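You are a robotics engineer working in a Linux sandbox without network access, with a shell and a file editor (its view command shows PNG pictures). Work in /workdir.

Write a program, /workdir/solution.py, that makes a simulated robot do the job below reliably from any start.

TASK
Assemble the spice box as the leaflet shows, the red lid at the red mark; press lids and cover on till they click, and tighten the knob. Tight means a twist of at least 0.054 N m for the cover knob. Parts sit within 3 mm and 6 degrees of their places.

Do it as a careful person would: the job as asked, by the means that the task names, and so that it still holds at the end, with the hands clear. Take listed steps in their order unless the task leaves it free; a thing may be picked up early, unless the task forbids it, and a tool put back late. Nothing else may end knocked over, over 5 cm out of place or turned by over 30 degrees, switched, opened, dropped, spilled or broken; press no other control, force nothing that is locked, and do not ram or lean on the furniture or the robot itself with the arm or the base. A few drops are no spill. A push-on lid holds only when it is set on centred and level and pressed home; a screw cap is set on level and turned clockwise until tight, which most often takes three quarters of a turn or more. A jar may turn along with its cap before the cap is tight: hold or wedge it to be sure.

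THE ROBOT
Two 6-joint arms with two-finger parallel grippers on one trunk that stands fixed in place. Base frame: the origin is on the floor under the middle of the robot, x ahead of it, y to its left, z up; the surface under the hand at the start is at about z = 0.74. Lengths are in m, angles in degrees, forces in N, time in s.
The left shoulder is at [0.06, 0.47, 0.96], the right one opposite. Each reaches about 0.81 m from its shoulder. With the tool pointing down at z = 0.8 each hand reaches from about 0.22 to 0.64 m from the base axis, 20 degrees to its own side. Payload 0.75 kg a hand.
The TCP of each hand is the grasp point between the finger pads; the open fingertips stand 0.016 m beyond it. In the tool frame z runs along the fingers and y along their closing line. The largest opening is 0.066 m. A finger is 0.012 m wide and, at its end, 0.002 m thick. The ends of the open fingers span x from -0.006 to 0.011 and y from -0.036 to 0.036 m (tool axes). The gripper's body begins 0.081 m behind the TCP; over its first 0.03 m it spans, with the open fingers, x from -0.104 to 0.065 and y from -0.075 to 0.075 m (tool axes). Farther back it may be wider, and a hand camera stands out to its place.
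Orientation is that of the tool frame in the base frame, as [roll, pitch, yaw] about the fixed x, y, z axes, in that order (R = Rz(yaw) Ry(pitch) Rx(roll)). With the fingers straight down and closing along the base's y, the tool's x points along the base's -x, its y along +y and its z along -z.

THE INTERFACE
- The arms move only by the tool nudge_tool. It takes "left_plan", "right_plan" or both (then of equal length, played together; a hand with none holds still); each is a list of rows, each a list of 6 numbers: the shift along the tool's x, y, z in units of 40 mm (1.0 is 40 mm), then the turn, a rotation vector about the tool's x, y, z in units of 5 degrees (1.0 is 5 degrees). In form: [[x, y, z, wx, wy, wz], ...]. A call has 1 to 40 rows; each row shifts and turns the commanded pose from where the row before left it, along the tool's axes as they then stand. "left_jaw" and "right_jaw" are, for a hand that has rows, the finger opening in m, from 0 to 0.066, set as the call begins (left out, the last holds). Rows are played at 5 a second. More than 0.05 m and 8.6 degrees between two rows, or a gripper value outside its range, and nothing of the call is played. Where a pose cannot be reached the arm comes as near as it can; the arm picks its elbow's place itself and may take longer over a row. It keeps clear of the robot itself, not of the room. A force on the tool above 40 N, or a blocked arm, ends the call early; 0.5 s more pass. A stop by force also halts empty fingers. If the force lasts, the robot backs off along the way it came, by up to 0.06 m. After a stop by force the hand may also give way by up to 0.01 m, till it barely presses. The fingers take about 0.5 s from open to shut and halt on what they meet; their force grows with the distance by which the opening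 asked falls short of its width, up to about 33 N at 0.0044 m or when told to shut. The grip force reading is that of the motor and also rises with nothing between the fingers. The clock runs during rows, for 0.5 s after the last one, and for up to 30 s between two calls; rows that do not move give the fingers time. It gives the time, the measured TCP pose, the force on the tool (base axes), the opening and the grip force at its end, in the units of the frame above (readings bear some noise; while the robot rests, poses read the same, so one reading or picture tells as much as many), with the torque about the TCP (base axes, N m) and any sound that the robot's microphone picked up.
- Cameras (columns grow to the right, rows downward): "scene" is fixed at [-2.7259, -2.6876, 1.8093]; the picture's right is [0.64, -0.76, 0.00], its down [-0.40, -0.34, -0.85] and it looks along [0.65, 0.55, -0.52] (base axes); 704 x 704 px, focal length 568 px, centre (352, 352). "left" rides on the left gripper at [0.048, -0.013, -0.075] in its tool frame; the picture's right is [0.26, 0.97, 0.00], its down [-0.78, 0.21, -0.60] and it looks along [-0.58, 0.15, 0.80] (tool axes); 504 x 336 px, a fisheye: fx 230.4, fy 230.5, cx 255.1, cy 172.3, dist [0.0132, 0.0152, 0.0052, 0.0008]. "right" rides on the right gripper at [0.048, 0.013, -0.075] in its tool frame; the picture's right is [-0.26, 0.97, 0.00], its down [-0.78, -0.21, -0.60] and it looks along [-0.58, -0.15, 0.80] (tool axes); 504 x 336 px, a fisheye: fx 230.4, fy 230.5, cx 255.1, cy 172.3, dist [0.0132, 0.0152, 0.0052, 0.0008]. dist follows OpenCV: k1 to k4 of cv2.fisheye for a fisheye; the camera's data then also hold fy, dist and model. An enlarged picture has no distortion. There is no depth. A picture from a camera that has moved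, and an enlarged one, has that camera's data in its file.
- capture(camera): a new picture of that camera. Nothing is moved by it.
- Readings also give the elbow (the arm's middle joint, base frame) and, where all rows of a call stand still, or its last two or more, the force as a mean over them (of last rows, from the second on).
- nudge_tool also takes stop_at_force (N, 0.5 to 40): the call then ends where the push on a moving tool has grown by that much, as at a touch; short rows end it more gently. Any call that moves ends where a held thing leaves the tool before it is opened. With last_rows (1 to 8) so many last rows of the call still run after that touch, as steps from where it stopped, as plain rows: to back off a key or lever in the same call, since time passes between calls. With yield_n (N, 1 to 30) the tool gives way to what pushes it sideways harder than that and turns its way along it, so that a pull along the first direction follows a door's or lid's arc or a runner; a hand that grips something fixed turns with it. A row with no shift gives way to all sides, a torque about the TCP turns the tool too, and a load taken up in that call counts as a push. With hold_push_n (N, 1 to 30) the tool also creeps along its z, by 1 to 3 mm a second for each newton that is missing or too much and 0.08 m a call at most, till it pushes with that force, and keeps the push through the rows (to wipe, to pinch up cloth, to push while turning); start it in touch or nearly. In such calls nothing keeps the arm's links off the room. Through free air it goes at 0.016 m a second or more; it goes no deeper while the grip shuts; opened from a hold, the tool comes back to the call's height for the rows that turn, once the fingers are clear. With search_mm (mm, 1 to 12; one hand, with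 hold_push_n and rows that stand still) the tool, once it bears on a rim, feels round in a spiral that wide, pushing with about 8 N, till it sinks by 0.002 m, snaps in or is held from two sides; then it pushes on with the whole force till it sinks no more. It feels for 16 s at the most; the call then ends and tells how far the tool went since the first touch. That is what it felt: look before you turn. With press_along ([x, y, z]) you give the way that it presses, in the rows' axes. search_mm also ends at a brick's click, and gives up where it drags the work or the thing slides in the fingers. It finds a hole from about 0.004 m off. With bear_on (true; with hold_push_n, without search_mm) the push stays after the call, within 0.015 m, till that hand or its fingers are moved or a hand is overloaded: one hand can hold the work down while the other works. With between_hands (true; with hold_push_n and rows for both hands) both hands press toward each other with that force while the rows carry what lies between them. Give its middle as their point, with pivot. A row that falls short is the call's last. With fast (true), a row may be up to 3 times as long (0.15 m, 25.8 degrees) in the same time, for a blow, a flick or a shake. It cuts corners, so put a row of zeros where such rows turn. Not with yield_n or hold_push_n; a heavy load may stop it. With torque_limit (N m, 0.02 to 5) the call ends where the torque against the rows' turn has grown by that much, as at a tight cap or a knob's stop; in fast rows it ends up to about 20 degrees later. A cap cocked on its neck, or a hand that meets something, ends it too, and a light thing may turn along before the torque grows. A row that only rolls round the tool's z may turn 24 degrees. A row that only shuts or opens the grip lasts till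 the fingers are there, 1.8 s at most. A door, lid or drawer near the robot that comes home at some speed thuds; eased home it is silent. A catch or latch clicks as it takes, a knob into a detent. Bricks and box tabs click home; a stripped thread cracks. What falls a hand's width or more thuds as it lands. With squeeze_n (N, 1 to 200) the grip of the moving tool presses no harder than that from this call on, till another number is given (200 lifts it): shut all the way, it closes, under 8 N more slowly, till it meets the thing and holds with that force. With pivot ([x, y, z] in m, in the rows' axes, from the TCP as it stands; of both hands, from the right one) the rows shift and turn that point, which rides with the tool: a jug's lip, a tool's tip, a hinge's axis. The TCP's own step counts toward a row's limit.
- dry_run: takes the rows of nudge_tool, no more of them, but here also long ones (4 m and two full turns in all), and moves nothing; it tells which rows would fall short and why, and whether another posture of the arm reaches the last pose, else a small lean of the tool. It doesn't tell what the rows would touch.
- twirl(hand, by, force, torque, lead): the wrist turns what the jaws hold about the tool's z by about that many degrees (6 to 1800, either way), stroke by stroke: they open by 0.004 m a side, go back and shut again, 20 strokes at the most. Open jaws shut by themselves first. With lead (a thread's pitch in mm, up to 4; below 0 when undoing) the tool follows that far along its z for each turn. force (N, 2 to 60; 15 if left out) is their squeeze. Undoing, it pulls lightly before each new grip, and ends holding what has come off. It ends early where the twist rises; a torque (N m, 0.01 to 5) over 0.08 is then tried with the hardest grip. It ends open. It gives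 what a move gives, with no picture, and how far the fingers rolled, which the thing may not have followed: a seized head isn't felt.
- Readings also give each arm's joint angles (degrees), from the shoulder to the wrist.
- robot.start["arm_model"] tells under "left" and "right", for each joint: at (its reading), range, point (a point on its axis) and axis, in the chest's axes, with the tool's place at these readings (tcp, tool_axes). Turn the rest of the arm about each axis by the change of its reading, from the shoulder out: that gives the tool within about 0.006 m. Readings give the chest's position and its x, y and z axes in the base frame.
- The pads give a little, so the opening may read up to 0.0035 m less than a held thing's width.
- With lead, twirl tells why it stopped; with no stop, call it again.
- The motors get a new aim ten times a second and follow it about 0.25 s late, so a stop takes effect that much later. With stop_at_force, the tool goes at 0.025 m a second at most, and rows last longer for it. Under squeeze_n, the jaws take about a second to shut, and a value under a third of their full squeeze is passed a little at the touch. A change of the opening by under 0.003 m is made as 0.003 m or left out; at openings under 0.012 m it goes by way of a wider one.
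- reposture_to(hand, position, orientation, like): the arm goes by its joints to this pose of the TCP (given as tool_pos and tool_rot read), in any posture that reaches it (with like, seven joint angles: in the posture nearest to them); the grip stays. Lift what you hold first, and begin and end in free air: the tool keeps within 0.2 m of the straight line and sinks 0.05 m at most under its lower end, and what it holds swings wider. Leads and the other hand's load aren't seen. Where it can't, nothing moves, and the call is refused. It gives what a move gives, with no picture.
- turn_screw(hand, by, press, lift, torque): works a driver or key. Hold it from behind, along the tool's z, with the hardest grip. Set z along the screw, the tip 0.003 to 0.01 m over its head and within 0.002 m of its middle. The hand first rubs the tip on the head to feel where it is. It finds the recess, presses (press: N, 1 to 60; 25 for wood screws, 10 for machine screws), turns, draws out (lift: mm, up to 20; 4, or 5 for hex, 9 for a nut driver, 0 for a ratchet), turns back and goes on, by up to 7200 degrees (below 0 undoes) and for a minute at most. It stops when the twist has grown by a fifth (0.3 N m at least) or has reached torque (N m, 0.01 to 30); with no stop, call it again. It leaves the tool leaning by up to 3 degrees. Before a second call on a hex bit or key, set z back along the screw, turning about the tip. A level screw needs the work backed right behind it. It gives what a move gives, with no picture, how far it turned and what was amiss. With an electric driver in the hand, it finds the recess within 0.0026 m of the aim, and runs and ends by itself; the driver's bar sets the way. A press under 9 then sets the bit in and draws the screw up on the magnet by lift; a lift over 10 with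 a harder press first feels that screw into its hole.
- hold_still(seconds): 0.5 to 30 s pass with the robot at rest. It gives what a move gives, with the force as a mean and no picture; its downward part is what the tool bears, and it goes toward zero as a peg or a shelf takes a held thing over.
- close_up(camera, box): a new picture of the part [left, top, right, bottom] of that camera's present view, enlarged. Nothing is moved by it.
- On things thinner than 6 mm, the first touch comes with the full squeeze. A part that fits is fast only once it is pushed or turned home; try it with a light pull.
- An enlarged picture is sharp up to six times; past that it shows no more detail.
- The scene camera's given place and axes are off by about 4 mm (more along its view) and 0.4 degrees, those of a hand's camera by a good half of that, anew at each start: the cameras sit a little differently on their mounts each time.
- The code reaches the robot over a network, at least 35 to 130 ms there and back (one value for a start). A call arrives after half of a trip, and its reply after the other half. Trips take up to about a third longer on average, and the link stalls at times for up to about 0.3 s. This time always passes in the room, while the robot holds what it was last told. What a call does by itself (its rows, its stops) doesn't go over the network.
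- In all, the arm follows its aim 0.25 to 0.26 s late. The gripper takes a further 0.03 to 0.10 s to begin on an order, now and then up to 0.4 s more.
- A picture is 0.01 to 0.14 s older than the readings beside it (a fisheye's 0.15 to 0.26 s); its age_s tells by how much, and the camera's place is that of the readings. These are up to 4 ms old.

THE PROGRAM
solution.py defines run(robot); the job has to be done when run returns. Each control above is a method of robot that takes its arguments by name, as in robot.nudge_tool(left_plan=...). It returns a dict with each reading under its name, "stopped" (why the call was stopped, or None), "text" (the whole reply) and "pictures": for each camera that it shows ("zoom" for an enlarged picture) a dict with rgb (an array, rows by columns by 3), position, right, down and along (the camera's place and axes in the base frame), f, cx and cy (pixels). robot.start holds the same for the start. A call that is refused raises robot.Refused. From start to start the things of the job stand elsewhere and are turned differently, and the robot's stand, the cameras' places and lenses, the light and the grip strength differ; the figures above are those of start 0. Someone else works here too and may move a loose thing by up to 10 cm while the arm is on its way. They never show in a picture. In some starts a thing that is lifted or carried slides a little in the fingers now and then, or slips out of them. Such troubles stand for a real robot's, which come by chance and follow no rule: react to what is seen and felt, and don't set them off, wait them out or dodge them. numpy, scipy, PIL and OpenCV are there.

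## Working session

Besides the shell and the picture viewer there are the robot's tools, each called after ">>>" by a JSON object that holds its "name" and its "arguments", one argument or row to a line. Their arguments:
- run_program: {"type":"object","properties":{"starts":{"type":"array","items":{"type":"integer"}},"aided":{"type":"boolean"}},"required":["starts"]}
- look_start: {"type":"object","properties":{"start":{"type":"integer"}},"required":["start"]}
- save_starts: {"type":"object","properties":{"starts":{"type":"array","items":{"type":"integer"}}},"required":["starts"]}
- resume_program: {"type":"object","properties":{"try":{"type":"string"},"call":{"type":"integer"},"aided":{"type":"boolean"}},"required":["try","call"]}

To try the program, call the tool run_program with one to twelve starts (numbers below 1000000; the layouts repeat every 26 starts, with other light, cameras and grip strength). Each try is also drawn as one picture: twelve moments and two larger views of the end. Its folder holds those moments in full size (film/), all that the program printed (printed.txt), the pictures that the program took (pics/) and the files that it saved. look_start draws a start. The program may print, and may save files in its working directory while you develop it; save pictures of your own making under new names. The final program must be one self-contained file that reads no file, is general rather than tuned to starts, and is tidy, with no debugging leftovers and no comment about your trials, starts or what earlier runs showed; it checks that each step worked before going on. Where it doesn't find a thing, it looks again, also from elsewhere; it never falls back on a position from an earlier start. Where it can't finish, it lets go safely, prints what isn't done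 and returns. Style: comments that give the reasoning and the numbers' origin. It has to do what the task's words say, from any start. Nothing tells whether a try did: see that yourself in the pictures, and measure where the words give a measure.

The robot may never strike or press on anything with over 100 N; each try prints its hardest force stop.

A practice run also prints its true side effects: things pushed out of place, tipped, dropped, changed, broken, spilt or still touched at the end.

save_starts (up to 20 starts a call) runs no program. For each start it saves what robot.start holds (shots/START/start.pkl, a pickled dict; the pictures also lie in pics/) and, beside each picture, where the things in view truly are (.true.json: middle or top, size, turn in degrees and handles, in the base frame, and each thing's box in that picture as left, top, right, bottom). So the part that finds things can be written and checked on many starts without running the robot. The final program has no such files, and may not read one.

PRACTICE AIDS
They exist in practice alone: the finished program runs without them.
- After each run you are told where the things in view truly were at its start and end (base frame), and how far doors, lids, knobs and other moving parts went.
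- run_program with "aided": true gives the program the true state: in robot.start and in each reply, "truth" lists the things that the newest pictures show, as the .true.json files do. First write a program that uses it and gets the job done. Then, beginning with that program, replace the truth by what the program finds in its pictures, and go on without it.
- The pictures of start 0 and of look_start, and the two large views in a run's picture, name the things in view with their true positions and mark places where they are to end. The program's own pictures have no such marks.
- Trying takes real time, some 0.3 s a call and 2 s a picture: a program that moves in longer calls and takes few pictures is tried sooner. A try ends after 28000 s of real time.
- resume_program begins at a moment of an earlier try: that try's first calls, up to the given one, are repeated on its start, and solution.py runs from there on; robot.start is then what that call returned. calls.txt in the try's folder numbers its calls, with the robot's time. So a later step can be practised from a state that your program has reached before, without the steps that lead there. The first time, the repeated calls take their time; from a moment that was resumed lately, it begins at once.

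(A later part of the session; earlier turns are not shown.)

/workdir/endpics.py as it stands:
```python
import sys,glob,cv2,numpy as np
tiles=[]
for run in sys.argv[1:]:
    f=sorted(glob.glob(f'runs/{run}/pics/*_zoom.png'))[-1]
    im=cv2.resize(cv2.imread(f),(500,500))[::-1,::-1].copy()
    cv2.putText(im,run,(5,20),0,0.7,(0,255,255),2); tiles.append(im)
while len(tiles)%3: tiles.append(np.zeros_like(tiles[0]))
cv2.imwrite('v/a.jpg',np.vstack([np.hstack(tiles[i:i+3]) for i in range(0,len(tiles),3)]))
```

View /workdir/runs/059_start24/film.png

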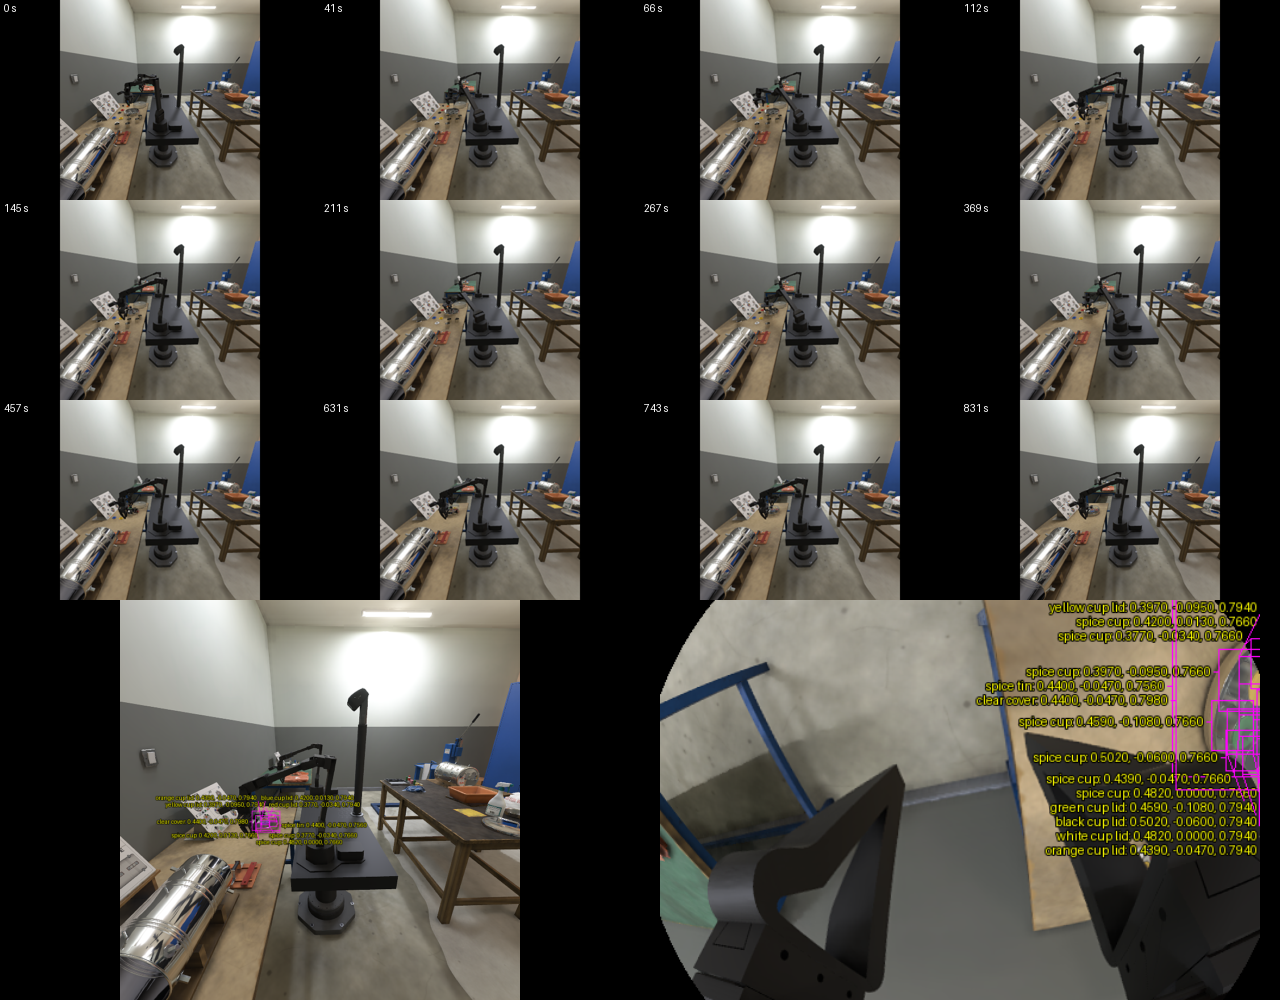

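View /workdir/v/a.jpg

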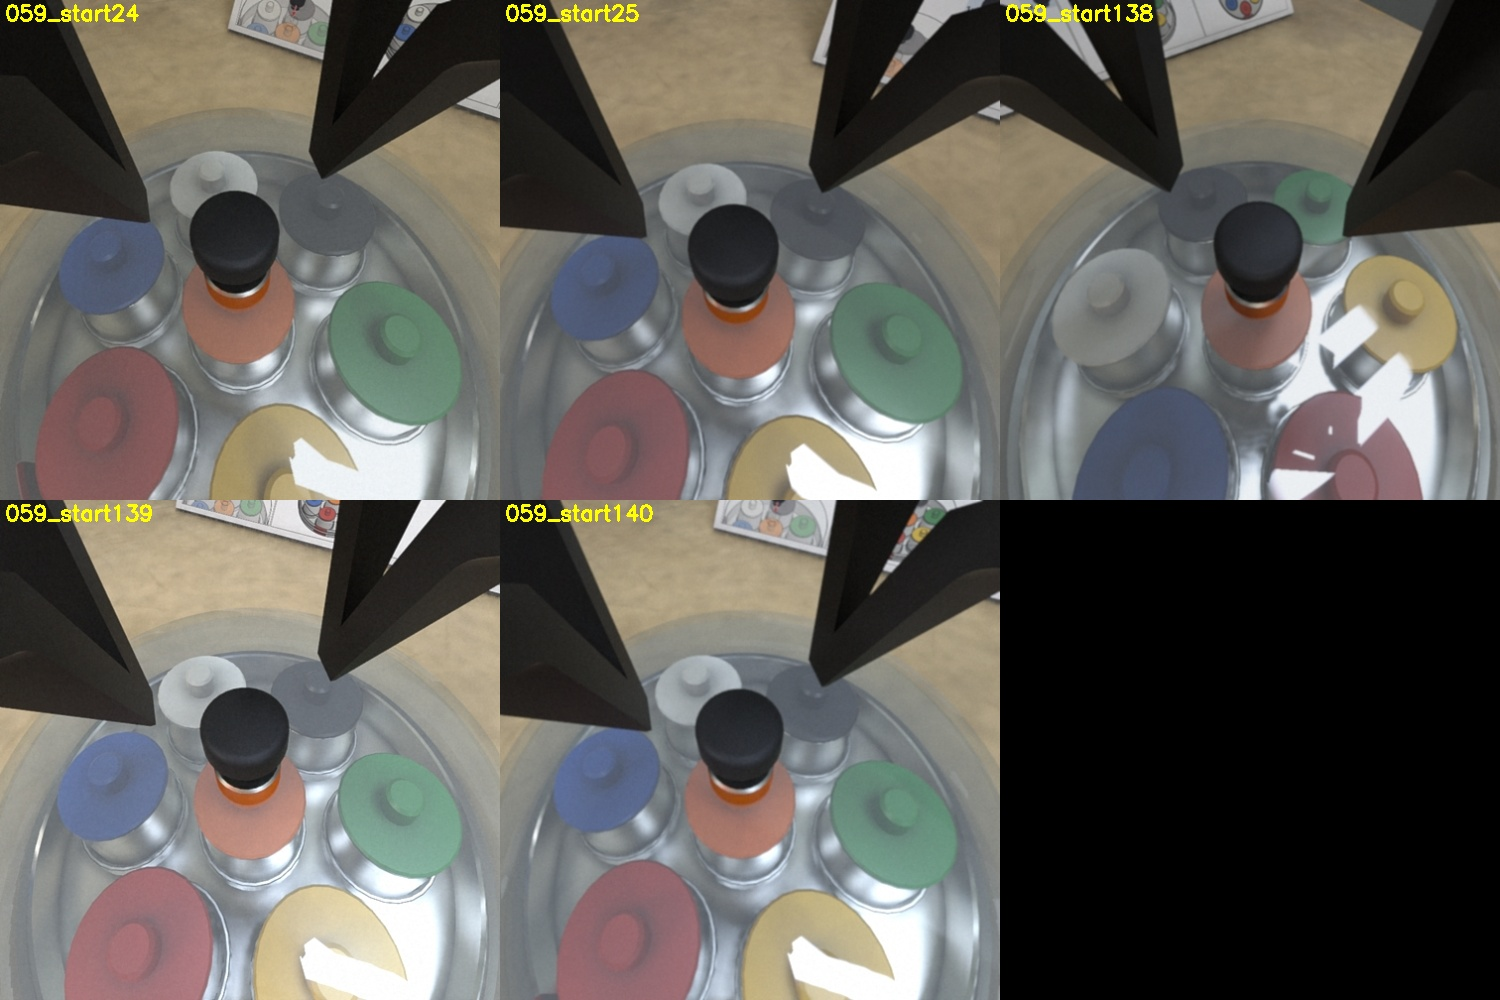

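```bash
cd /workdir; ls runs/059_start24/pics | grep png | head -60 | tr '\n' ' '; ls v | head -40; python3 - <<'E'
import glob,json,cv2,numpy as np
for run in ('059_start24','059_start25'):
    fs=[f for f in sorted(glob.glob(f'runs/{run}/pics/*.png')) if 'zoom' not in f and 'scene' not in f]
    print(run,len(fs))
    tiles=[cv2.imread(f)[::-1,::-1].copy() for f in fs[:24:2]]
    for t,f in zip(tiles,fs[:24:2]): cv2.putText(t,f[-13:],(5,20),0,0.6,(0,255,255),2)
    while len(tiles)%4: tiles.append(np.zeros_like(tiles[0]))
    cv2.imwrite(f'v/l{run[-2:]}.jpg',np.vstack([np.hstack(tiles[i:i+4]) for i in range(0,len(tiles),4)]))
E
```

```text
000_left.png 000_right.png 000_scene.png 002_zoom.png 005_zoom.png 008_right.png 009_zoom.png 011_right.png 012_zoom.png 015_right.png 016_zoom.png 018_right.png 019_zoom.png 022_right.png 023_zoom.png 028_zoom.png 029_left.png 030_zoom.png 032_left.png 033_zoom.png 036_left.png 037_zoom.png 040_left.png 041_zoom.png 044_left.png 045_zoom.png 046_zoom.png 047_zoom.png 048_zoom.png 049_zoom.png 050_zoom.png 051_zoom.png 052_zoom.png 054_left.png 055_zoom.png 056_zoom.png 057_zoom.png 059_zoom.png 060_zoom.png 061_zoom.png 062_zoom.png 064_left.png 065_zoom.png 066_zoom.png 069_left.png 070_zoom.png 072_left.png 073_zoom.png 074_zoom.png 076_zoom.png 078_left.png 079_zoom.png 080_zoom.png 081_zoom.png 085_right.png 086_zoom.png 087_zoom.png 090_right.png 091_zoom.png 092_zoom.png a.jpg
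a.png
b.jpg
b.png
c.png
p1.txt
p2.txt
059_start24 22
059_start25 22
```

>>> {"name": "run_program", "arguments": {
  "starts": [141,142,143,144,151],
  "aided": false
}}

```text
start 141: the program ran to its end; ended at 844 s after 470 calls; force stops 0; side effects: none; picture: runs/060_start141/film.png
truly, at the start (base frame, m): spice tin middle [0.412, 0.022, 0.756], turned -90.0 degrees; spice cup middle [0.335, 0.181, 0.762], turned -96.0 degrees; spice cup middle [0.335, 0.261, 0.762], turned -58.0 degrees; spice cup middle [0.54, 0.261, 0.762], turned -131.0 degrees; spice cup middle [0.313, 0.346, 0.762], turned -14.0 degrees; spice cup middle [0.434, 0.261, 0.762], turned 138.0 degrees; spice cup middle [0.466, 0.372, 0.762], turned -153.0 degrees; spice cup middle [0.566, 0.388, 0.762], turned -44.0 degrees; red cup lid middle [0.609, -0.061, 0.751], turned -90.0 degrees; yellow cup lid middle [0.567, 0.166, 0.751], turned 110.0 degrees; green cup lid middle [0.586, -0.31, 0.751], turned 108.0 degrees; black cup lid middle [0.56, 0.02, 0.751], turned -91.0 degrees; white cup lid middle [0.66, 0.3, 0.751], turned -6.0 degrees; blue cup lid middle [0.596, 0.091, 0.751], turned -90.0 degrees; orange cup lid middle [0.645, -0.149, 0.751], turned -114.0 degrees; clear cover middle [0.416, -0.234, 0.777], turned -11.0 degrees
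truly, at the end (base frame, m): spice tin middle [0.412, 0.018, 0.756], turned -90.0 degrees; spice cup middle [0.412, 0.018, 0.766], turned -102.0 degrees; spice cup middle [0.38, -0.038, 0.766], turned -88.0 degrees; spice cup middle [0.476, 0.017, 0.766], turned -145.0 degrees; spice cup middle [0.348, 0.017, 0.766], turned -32.0 degrees; spice cup middle [0.443, -0.038, 0.766], turned 112.0 degrees; spice cup middle [0.444, 0.074, 0.766], turned 157.0 degrees; spice cup middle [0.38, 0.073, 0.766], turned -96.0 degrees; red cup lid middle [0.348, 0.017, 0.794], turned -66.0 degrees; yellow cup lid middle [0.38, -0.038, 0.794], turned 84.0 degrees; green cup lid middle [0.443, -0.038, 0.794], turned 138.0 degrees; black cup lid middle [0.476, 0.017, 0.794], turned -78.0 degrees; white cup lid middle [0.444, 0.074, 0.794], turned -35.0 degrees; blue cup lid middle [0.38, 0.073, 0.794], turned -106.0 degrees; orange cup lid middle [0.412, 0.018, 0.794], turned -89.0 degrees; clear cover middle [0.412, 0.018, 0.798], turned 9.0 degrees
The spice box is assembled.

start 142: the program ran to its end; ended at 835 s after 474 calls; force stops 0; side effects: none; picture: runs/060_start142/film.png
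truly, at the start (base frame, m): spice tin middle [0.449, -0.049, 0.756], turned -88.0 degrees; spice cup middle [0.295, 0.1, 0.762], turned 103.0 degrees; spice cup middle [0.304, 0.206, 0.762], turned -68.0 degrees; spice cup middle [0.708, 0.265, 0.762], turned 20.0 degrees; spice cup middle [0.4, 0.125, 0.762], turned 83.0 degrees; spice cup middle [0.497, 0.227, 0.762], turned -148.0 degrees; spice cup middle [0.589, 0.319, 0.762], turned 22.0 degrees; spice cup middle [0.399, 0.253, 0.762], turned -162.0 degrees; red cup lid middle [0.626, -0.114, 0.751], turned -97.0 degrees; yellow cup lid middle [0.589, 0.129, 0.751], turned 153.0 degrees; green cup lid middle [0.601, -0.272, 0.751], turned 96.0 degrees; black cup lid middle [0.601, -0.036, 0.751], turned -92.0 degrees; white cup lid middle [0.504, 0.121, 0.751], turned 141.0 degrees; blue cup lid middle [0.602, 0.052, 0.751], turned -90.0 degrees; orange cup lid middle [0.602, -0.182, 0.751], turned -90.0 degrees; clear cover middle [0.402, -0.289, 0.777], turned -86.0 degrees
truly, at the end (base frame, m): spice tin middle [0.448, -0.048, 0.756], turned -91.0 degrees; spice cup middle [0.448, -0.048, 0.766], turned 83.0 degrees; spice cup middle [0.415, -0.103, 0.766], turned -126.0 degrees; spice cup middle [0.416, 0.008, 0.766], turned -16.0 degrees; spice cup middle [0.479, -0.104, 0.766], turned 90.0 degrees; spice cup middle [0.511, -0.048, 0.766], turned -120.0 degrees; spice cup middle [0.48, 0.008, 0.766], turned -29.0 degrees; spice cup middle [0.384, -0.048, 0.766], turned -179.0 degrees; red cup lid middle [0.384, -0.048, 0.794], turned -86.0 degrees; yellow cup lid middle [0.415, -0.103, 0.794], turned 114.0 degrees; green cup lid middle [0.479, -0.104, 0.794], turned 112.0 degrees; black cup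 lid middle [0.511, -0.048, 0.794], turned -144.0 degrees; white cup lid middle [0.48, 0.008, 0.794], turned 131.0 degrees; blue cup lid middle [0.416, 0.008, 0.794], turned -107.0 degrees; orange cup lid middle [0.448, -0.048, 0.794], turned -73.0 degrees; clear cover middle [0.448, -0.048, 0.798], turned -70.0 degrees
The spice box is assembled.

start 143: the program ran to its end; ended at 918 s after 521 calls; force stops 0; side effects: none; picture: runs/060_start143/film.png
truly, at the start (base frame, m): spice tin middle [0.375, 0.047, 0.756], turned -87.0 degrees; spice cup middle [0.254, 0.216, 0.762], turned -39.0 degrees; spice cup middle [0.25, 0.354, 0.762], turned 29.0 degrees; spice cup middle [0.612, 0.425, 0.762], turned -158.0 degrees; spice cup middle [0.377, 0.275, 0.762], turned -104.0 degrees; spice cup middle [0.24, 0.458, 0.762], turned 169.0 degrees; spice cup middle [0.403, 0.414, 0.762], turned -130.0 degrees; spice cup middle [0.49, 0.227, 0.762], turned 155.0 degrees; red cup lid middle [0.597, -0.014, 0.751], turned -82.0 degrees; yellow cup lid middle [0.509, 0.32, 0.751], turned -53.0 degrees; green cup lid middle [0.537, -0.198, 0.751], turned 96.0 degrees; black cup lid middle [0.559, 0.061, 0.751], turned -85.0 degrees; white cup lid middle [0.68, 0.297, 0.751], turned -84.0 degrees; blue cup lid middle [0.595, 0.167, 0.751], turned -105.0 degrees; orange cup lid middle [0.593, -0.091, 0.751], turned -72.0 degrees; clear cover middle [0.38, -0.185, 0.777], turned -90.0 degrees
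truly, at the end (base frame, m): spice tin middle [0.375, 0.043, 0.756], turned -90.0 degrees; spice cup middle [0.343, 0.099, 0.766], turned -90.0 degrees; spice cup middle [0.311, 0.043, 0.766], turned -5.0 degrees; spice cup middle [0.407, 0.098, 0.766], turned 138.0 degrees; spice cup middle [0.406, -0.012, 0.766], turned -127.0 degrees; spice cup middle [0.343, -0.012, 0.766], turned 112.0 degrees; spice cup middle [0.439, 0.043, 0.766], turned -173.0 degrees; spice cup middle [0.375, 0.043, 0.766], turned 96.0 degrees; red cup lid middle [0.311, 0.043, 0.794], turned -42.0 degrees; yellow cup lid middle [0.343, -0.012, 0.794], turned -95.0 degrees; green cup lid middle [0.406, -0.012, 0.794], turned 128.0 degrees; black cup lid middle [0.439, 0.043, 0.794], turned -97.0 degrees; white cup lid middle [0.407, 0.098, 0.794], turned -118.0 degrees; blue cup lid middle [0.343, 0.099, 0.794], turned -131.0 degrees; orange cup lid middle [0.375, 0.043, 0.794], turned -49.0 degrees; clear cover middle [0.375, 0.043, 0.798], turned -75.0 degrees
the centre cup: the cup is not to be seen where it was
The spice box is assembled.

start 144: the program ran to its end; ended at 816 s after 463 calls; force stops 0; side effects: none; picture: runs/060_start144/film.png
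truly, at the start (base frame, m): spice tin middle [0.398, -0.053, 0.756], turned -86.0 degrees; spice cup middle [0.395, 0.155, 0.762], turned -13.0 degrees; spice cup middle [0.324, 0.238, 0.762], turned -114.0 degrees; spice cup middle [0.333, 0.317, 0.762], turned 171.0 degrees; spice cup middle [0.472, 0.123, 0.762], turned -171.0 degrees; spice cup middle [0.482, 0.219, 0.762], turned -126.0 degrees; spice cup middle [0.455, 0.321, 0.762], turned -139.0 degrees; spice cup middle [0.608, 0.284, 0.762], turned -127.0 degrees; red cup lid middle [0.629, -0.117, 0.751], turned -72.0 degrees; green cup lid middle [0.578, -0.269, 0.751], turned -90.0 degrees; black cup lid middle [0.644, -0.034, 0.751], turned -67.0 degrees; white cup lid middle [0.639, 0.192, 0.751], turned -60.0 degrees; blue cup lid middle [0.639, 0.062, 0.751], turned -125.0 degrees; orange cup lid middle [0.633, -0.194, 0.751], turned -94.0 degrees; clear cover middle [0.41, -0.313, 0.777], turned 4.0 degrees; cover knob middle [0.614, -0.357, 0.753], turned 62.0 degrees
truly, at the end (base frame, m): spice tin middle [0.394, -0.057, 0.756], turned -89.0 degrees; spice cup middle [0.363, -0.114, 0.766], turned -9.0 degrees; spice cup middle [0.425, -0.002, 0.766], turned -140.0 degrees; spice cup middle [0.361, -0.003, 0.766], turned 135.0 degrees; spice cup middle [0.394, -0.058, 0.766], turned 166.0 degrees; spice cup middle [0.427, -0.113, 0.766], turned 174.0 degrees; spice cup middle [0.33, -0.059, 0.766], turned -163.0 degrees; spice cup middle [0.458, -0.057, 0.766], turned -161.0 degrees; red cup lid middle [0.33, -0.059, 0.794], turned -72.0 degrees; yellow cup lid middle [0.363, -0.114, 0.794], turned -103.0 degrees; green cup lid middle [0.427, -0.113, 0.794], turned -72.0 degrees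; black cup lid middle [0.458, -0.057, 0.794], turned -82.0 degrees; white cup lid middle [0.425, -0.002, 0.794], turned -91.0 degrees; blue cup lid middle [0.361, -0.003, 0.794], turned 178.0 degrees; orange cup lid middle [0.394, -0.058, 0.794], turned -75.0 degrees; clear cover middle [0.394, -0.057, 0.798], turned 24.0 degrees
The spice box is assembled.

start 151: the program ran to its end; ended at 924 s after 532 calls; force stops 0; side effects: none; picture: runs/060_start151/film.png
truly, at the start (base frame, m): spice tin middle [0.407, -0.043, 0.756], turned -169.0 degrees; spice cup middle [0.528, 0.131, 0.762], turned 26.0 degrees; spice cup middle [0.306, 0.189, 0.762], turned 156.0 degrees; spice cup middle [0.596, 0.295, 0.762], turned -106.0 degrees; spice cup middle [0.361, 0.277, 0.762], turned 41.0 degrees; spice cup middle [0.442, 0.127, 0.762], turned -84.0 degrees; spice cup middle [0.471, 0.292, 0.762], turned -82.0 degrees; spice cup middle [0.583, 0.22, 0.762], turned -88.0 degrees; red cup lid middle [0.584, -0.128, 0.751], turned -88.0 degrees; yellow cup lid middle [0.63, 0.138, 0.751], turned -105.0 degrees; green cup lid middle [0.676, -0.329, 0.751], turned -14.0 degrees; black cup lid middle [0.583, -0.051, 0.751], turned -80.0 degrees; white cup lid middle [0.71, 0.256, 0.751], turned 64.0 degrees; blue cup lid middle [0.619, 0.039, 0.751], turned -167.0 degrees; orange cup lid middle [0.579, -0.234, 0.751], turned -101.0 degrees; clear cover middle [0.408, -0.3, 0.777], turned 83.0 degrees
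truly, at the end (base frame, m): spice tin middle [0.404, -0.045, 0.756], turned -172.0 degrees; spice cup middle [0.413, -0.108, 0.766], turned 1.0 degrees; spice cup middle [0.394, 0.019, 0.766], turned 125.0 degrees; spice cup middle [0.454, -0.005, 0.766], turned -170.0 degrees; spice cup middle [0.345, -0.02, 0.766], turned 42.0 degrees; spice cup middle [0.404, -0.045, 0.766], turned -102.0 degrees; spice cup middle [0.354, -0.084, 0.766], turned -102.0 degrees; spice cup middle [0.463, -0.068, 0.766], turned -130.0 degrees; red cup lid middle [0.394, 0.019, 0.794], turned -68.0 degrees; yellow cup lid middle [0.345, -0.02, 0.794], turned -138.0 degrees; green cup lid middle [0.354, -0.084, 0.794], turned 21.0 degrees; black cup lid middle [0.413, -0.108, 0.794], turned -57.0 degrees; white cup lid middle [0.463, -0.068, 0.794], turned 27.0 degrees; blue cup lid middle [0.454, -0.005, 0.794], turned 159.0 degrees; orange cup lid middle [0.404, -0.045, 0.794], turned -79.0 degrees; clear cover middle [0.404, -0.045, 0.798], turned 104.0 degrees
outer cup 5: the cup left the fingers
The spice box is assembled.
```

```bash
cd /workdir; python3 endpics.py 060_start141 060_start142 060_start143 060_start144 060_start151; cmp solution.py runs/060_start151/solution.py && cmp solution.py runs/059_start24/solution.py && echo same; cat runs/060_start151/printed.txt
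```

```text
same
outer cup 5: the cup left the fingers
The spice box is assembled.
```

View /workdir/v/a.jpg

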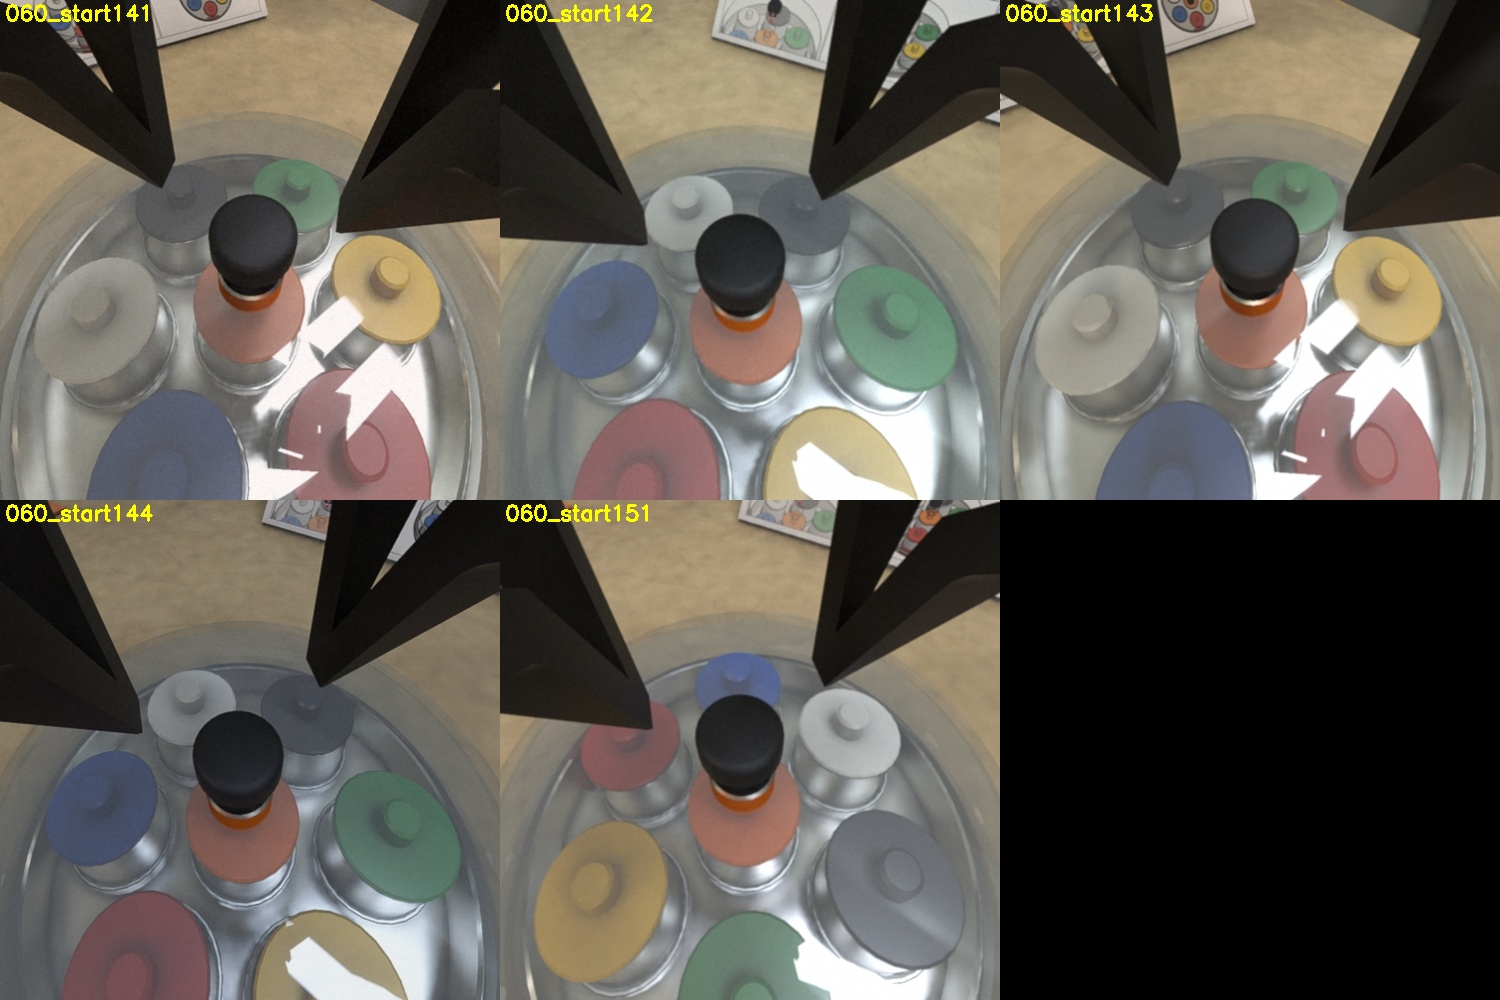

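View /workdir/v/l24.jpg

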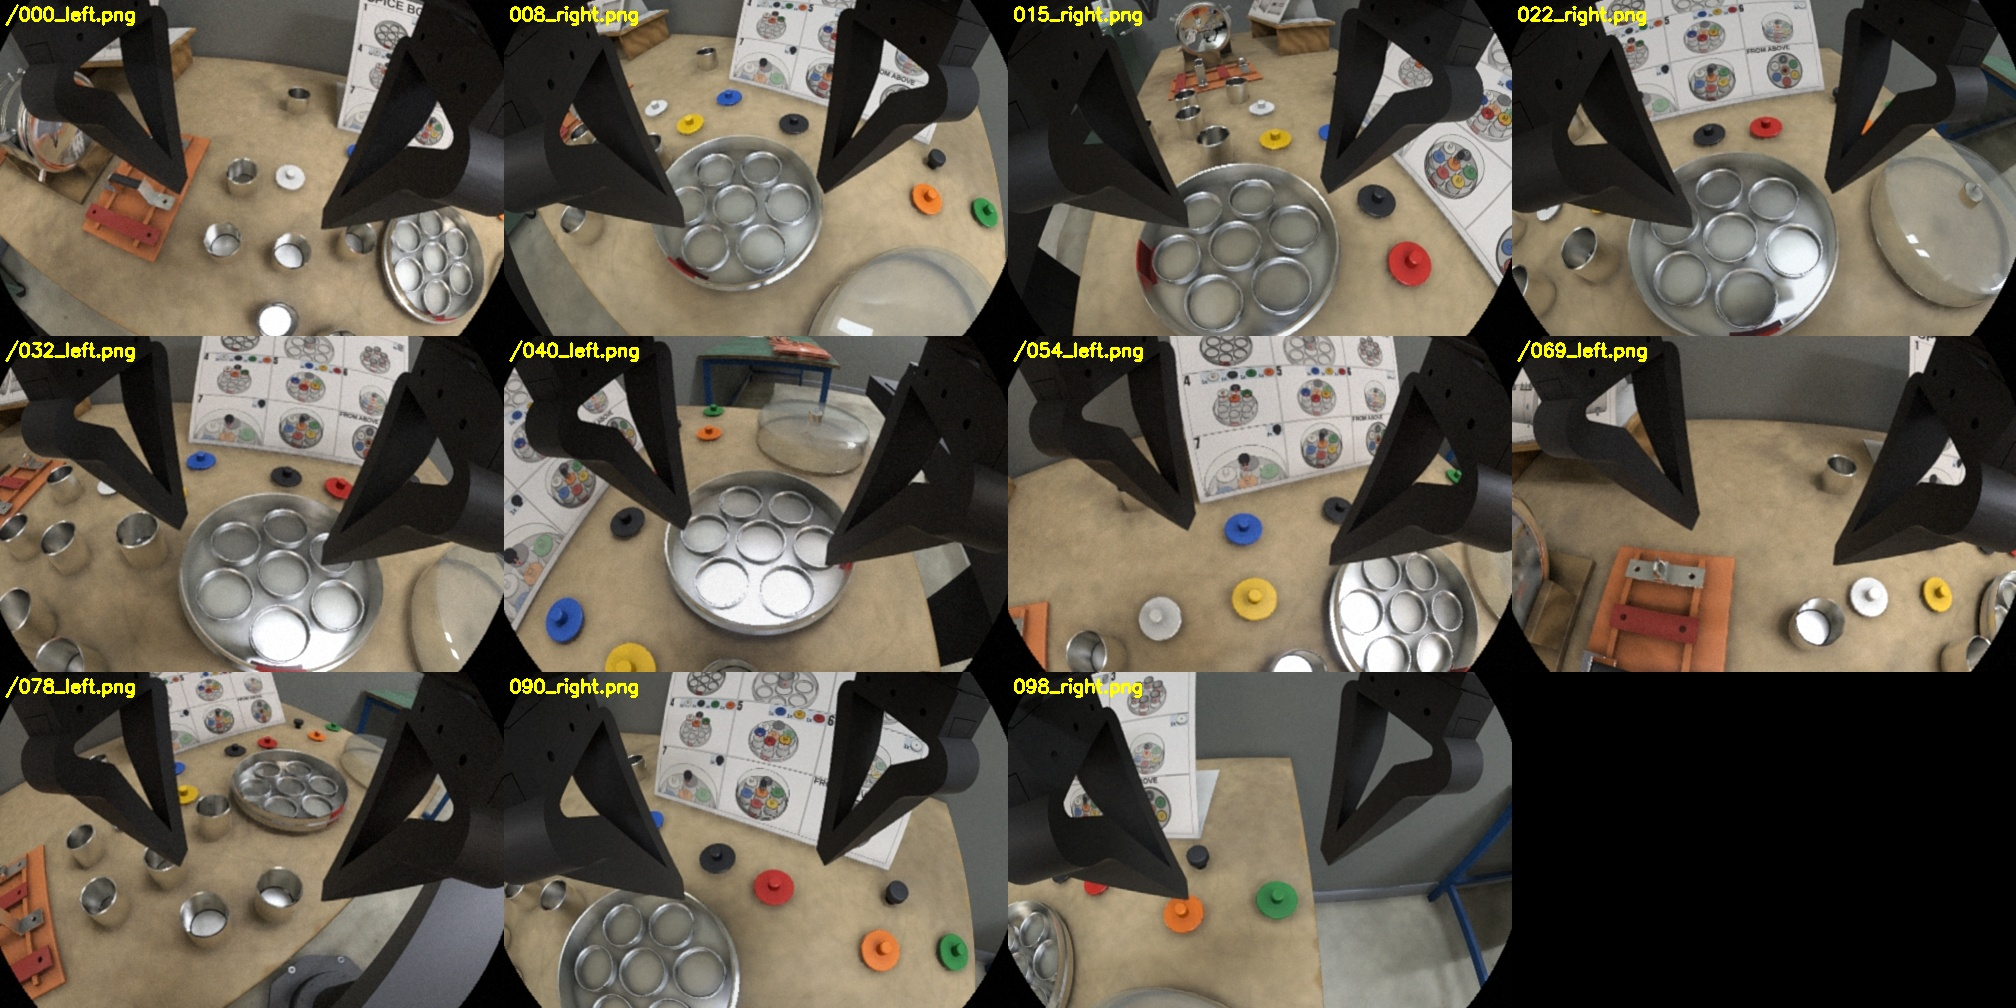

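```bash
cd /workdir; python3 - <<'E'
import glob,cv2,numpy as np
t=[]
for run in ('059_start24','059_start25'):
    fs=[f for f in sorted(glob.glob(f'runs/{run}/pics/*_right.png'))]
    print(fs[:8])
    im=cv2.imread(fs[5])[::-1,::-1][:150,60:380]
    t.append(cv2.resize(im,None,fx=3,fy=3,interpolation=cv2.INTER_CUBIC))
    fs=[f for f in sorted(glob.glob(f'runs/{run}/pics/*_right.png'))]
    im=cv2.imread(fs[6])[::-1,::-1][:150,60:380]
    t.append(cv2.resize(im,None,fx=3,fy=3,interpolation=cv2.INTER_CUBIC))
cv2.imwrite('v/b.jpg',np.vstack([np.hstack(t[:2]),np.hstack(t[2:])]))
# the pictures round each trouble: the last close-ups before a new survey began
rows=[]
for run in ('059_start138','060_start143','060_start151'):
    fs=[f for f in sorted(glob.glob(f'runs/{run}/pics/*.png')) if 'scene' not in f]
    print(run,[f.split('/')[-1][:-4] for f in fs if 'zoom' not in f])
E
```

```text
['runs/059_start24/pics/000_right.png', 'runs/059_start24/pics/008_right.png', 'runs/059_start24/pics/011_right.png', 'runs/059_start24/pics/015_right.png', 'runs/059_start24/pics/018_right.png', 'runs/059_start24/pics/022_right.png', 'runs/059_start24/pics/085_right.png', 'runs/059_start24/pics/090_right.png']
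['runs/059_start25/pics/000_right.png', 'runs/059_start25/pics/007_right.png', 'runs/059_start25/pics/011_right.png', 'runs/059_start25/pics/015_right.png', 'runs/059_start25/pics/018_right.png', 'runs/059_start25/pics/022_right.png', 'runs/059_start25/pics/077_right.png', 'runs/059_start25/pics/082_right.png']
059_start138 ['000_left', '000_right', '008_right', '011_right', '016_right', '019_right', '023_right', '027_right', '032_left', '036_left', '040_left', '043_left', '048_left', '058_left', '067_left', '071_left', '074_left', '079_left', '083_right', '090_right', '212_left', '215_left', '222_left', '232_left', '236_left', '238_left', '240_left', '244_right', '249_right']
060_start143 ['000_left', '000_right', '008_right', '012_right', '017_right', '020_right', '024_right', '030_left', '034_left', '038_left', '041_left', '046_left', '056_left', '066_left', '072_left', '076_left', '085_left', '089_right', '094_right', '104_left', '108_left', '119_left', '127_left', '131_left', '135_left', '143_left', '147_right', '153_right']
060_start151 ['000_left', '000_right', '007_right', '011_right', '015_right', '018_right', '022_right', '026_right', '033_left', '036_left', '040_left', '044_left', '048_left', '061_left', '070_left', '074_left', '078_left', '082_left', '087_right', '091_right', '096_right', '099_right', '101_right', '238_left', '242_left', '245_left', '250_left', '258_left', '260_left', '264_left', '267_left', '272_right', '275_right', '281_right', '284_right', '286_right']
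```

View /workdir/v/b.jpg

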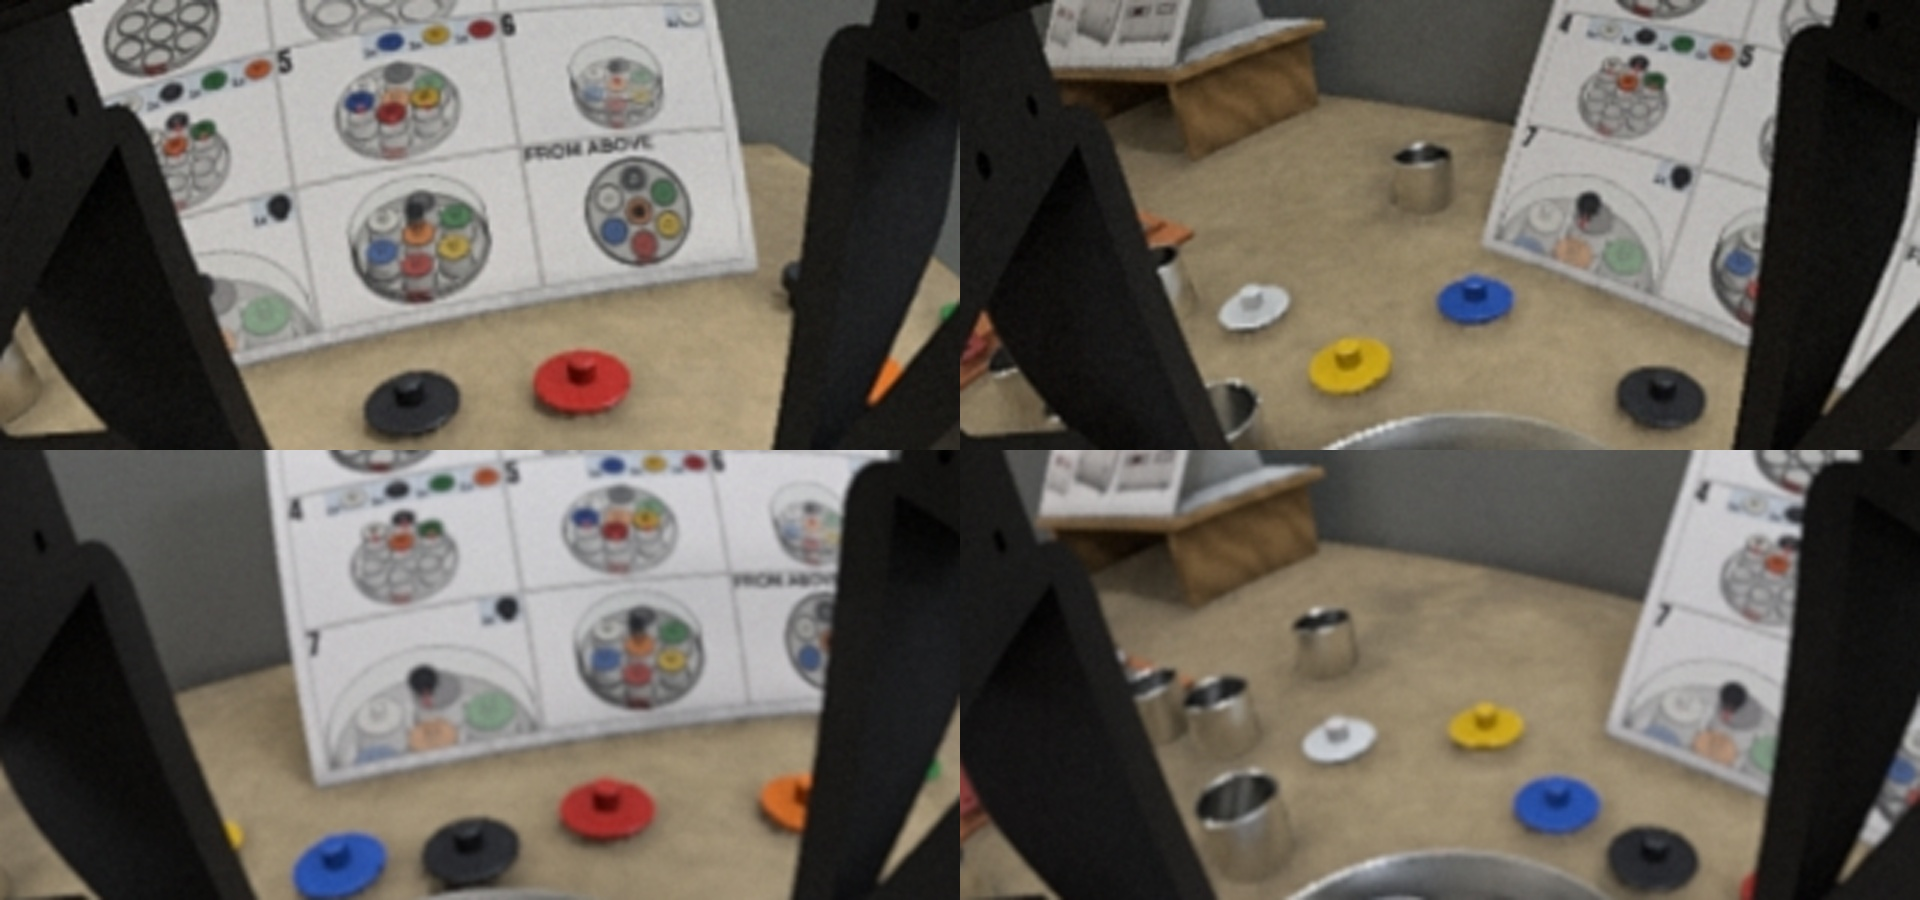

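```bash
cd /workdir; python3 - <<'E'
import glob,cv2,numpy as np
rows=[]
for run,first,wide in (('059_start138',212,('071_left','236_left')),('060_start143',104,('056_left','119_left')),('060_start151',238,('074_left','258_left'))):
    z=[f for f in sorted(glob.glob(f'runs/{run}/pics/*_zoom.png')) if int(f.split('/')[-1][:3])<first][-2:]
    t=[]
    for f in z+[f'runs/{run}/pics/{w}.png' for w in wide]:
        im=cv2.imread(f)[::-1,::-1]; im=cv2.resize(im,(336,336) if 'zoom' in f else (504,336)).copy()
        cv2.putText(im,run[4:]+' '+f.split('/')[-1][:-4],(5,20),0,0.6,(0,255,255),2); t.append(im)
    rows.append(np.hstack(t))
cv2.imwrite('v/b.jpg',np.vstack(rows))
E
```

```text
(no output)
```

View /workdir/v/b.jpg

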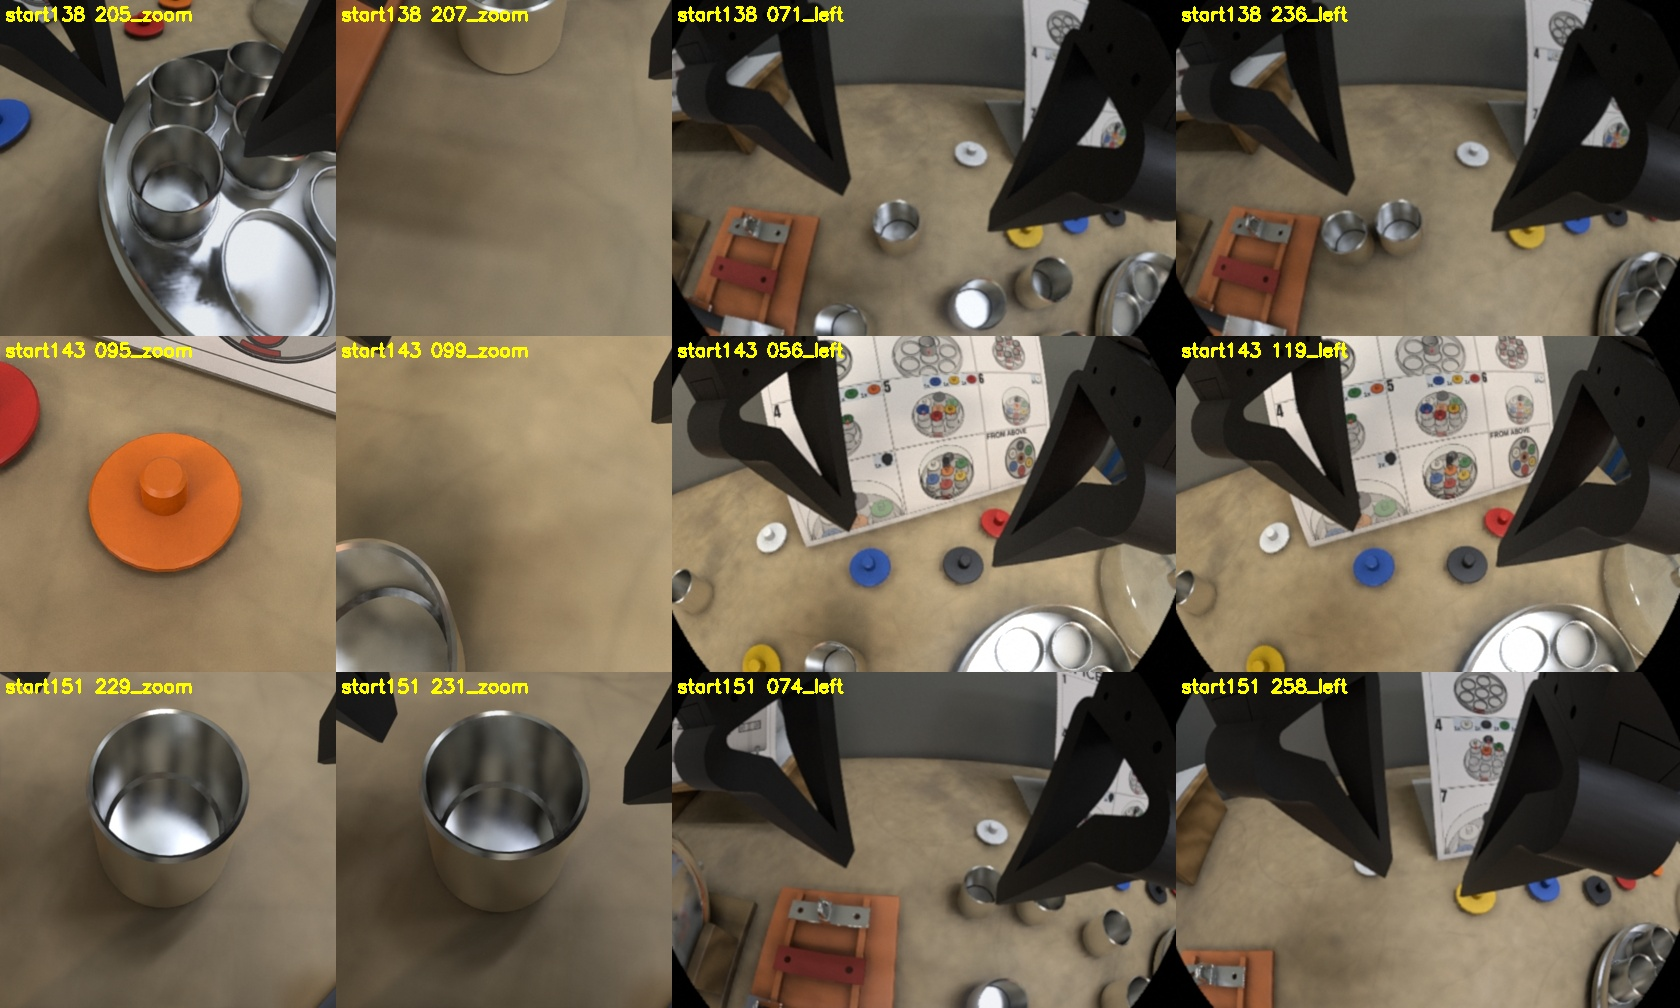

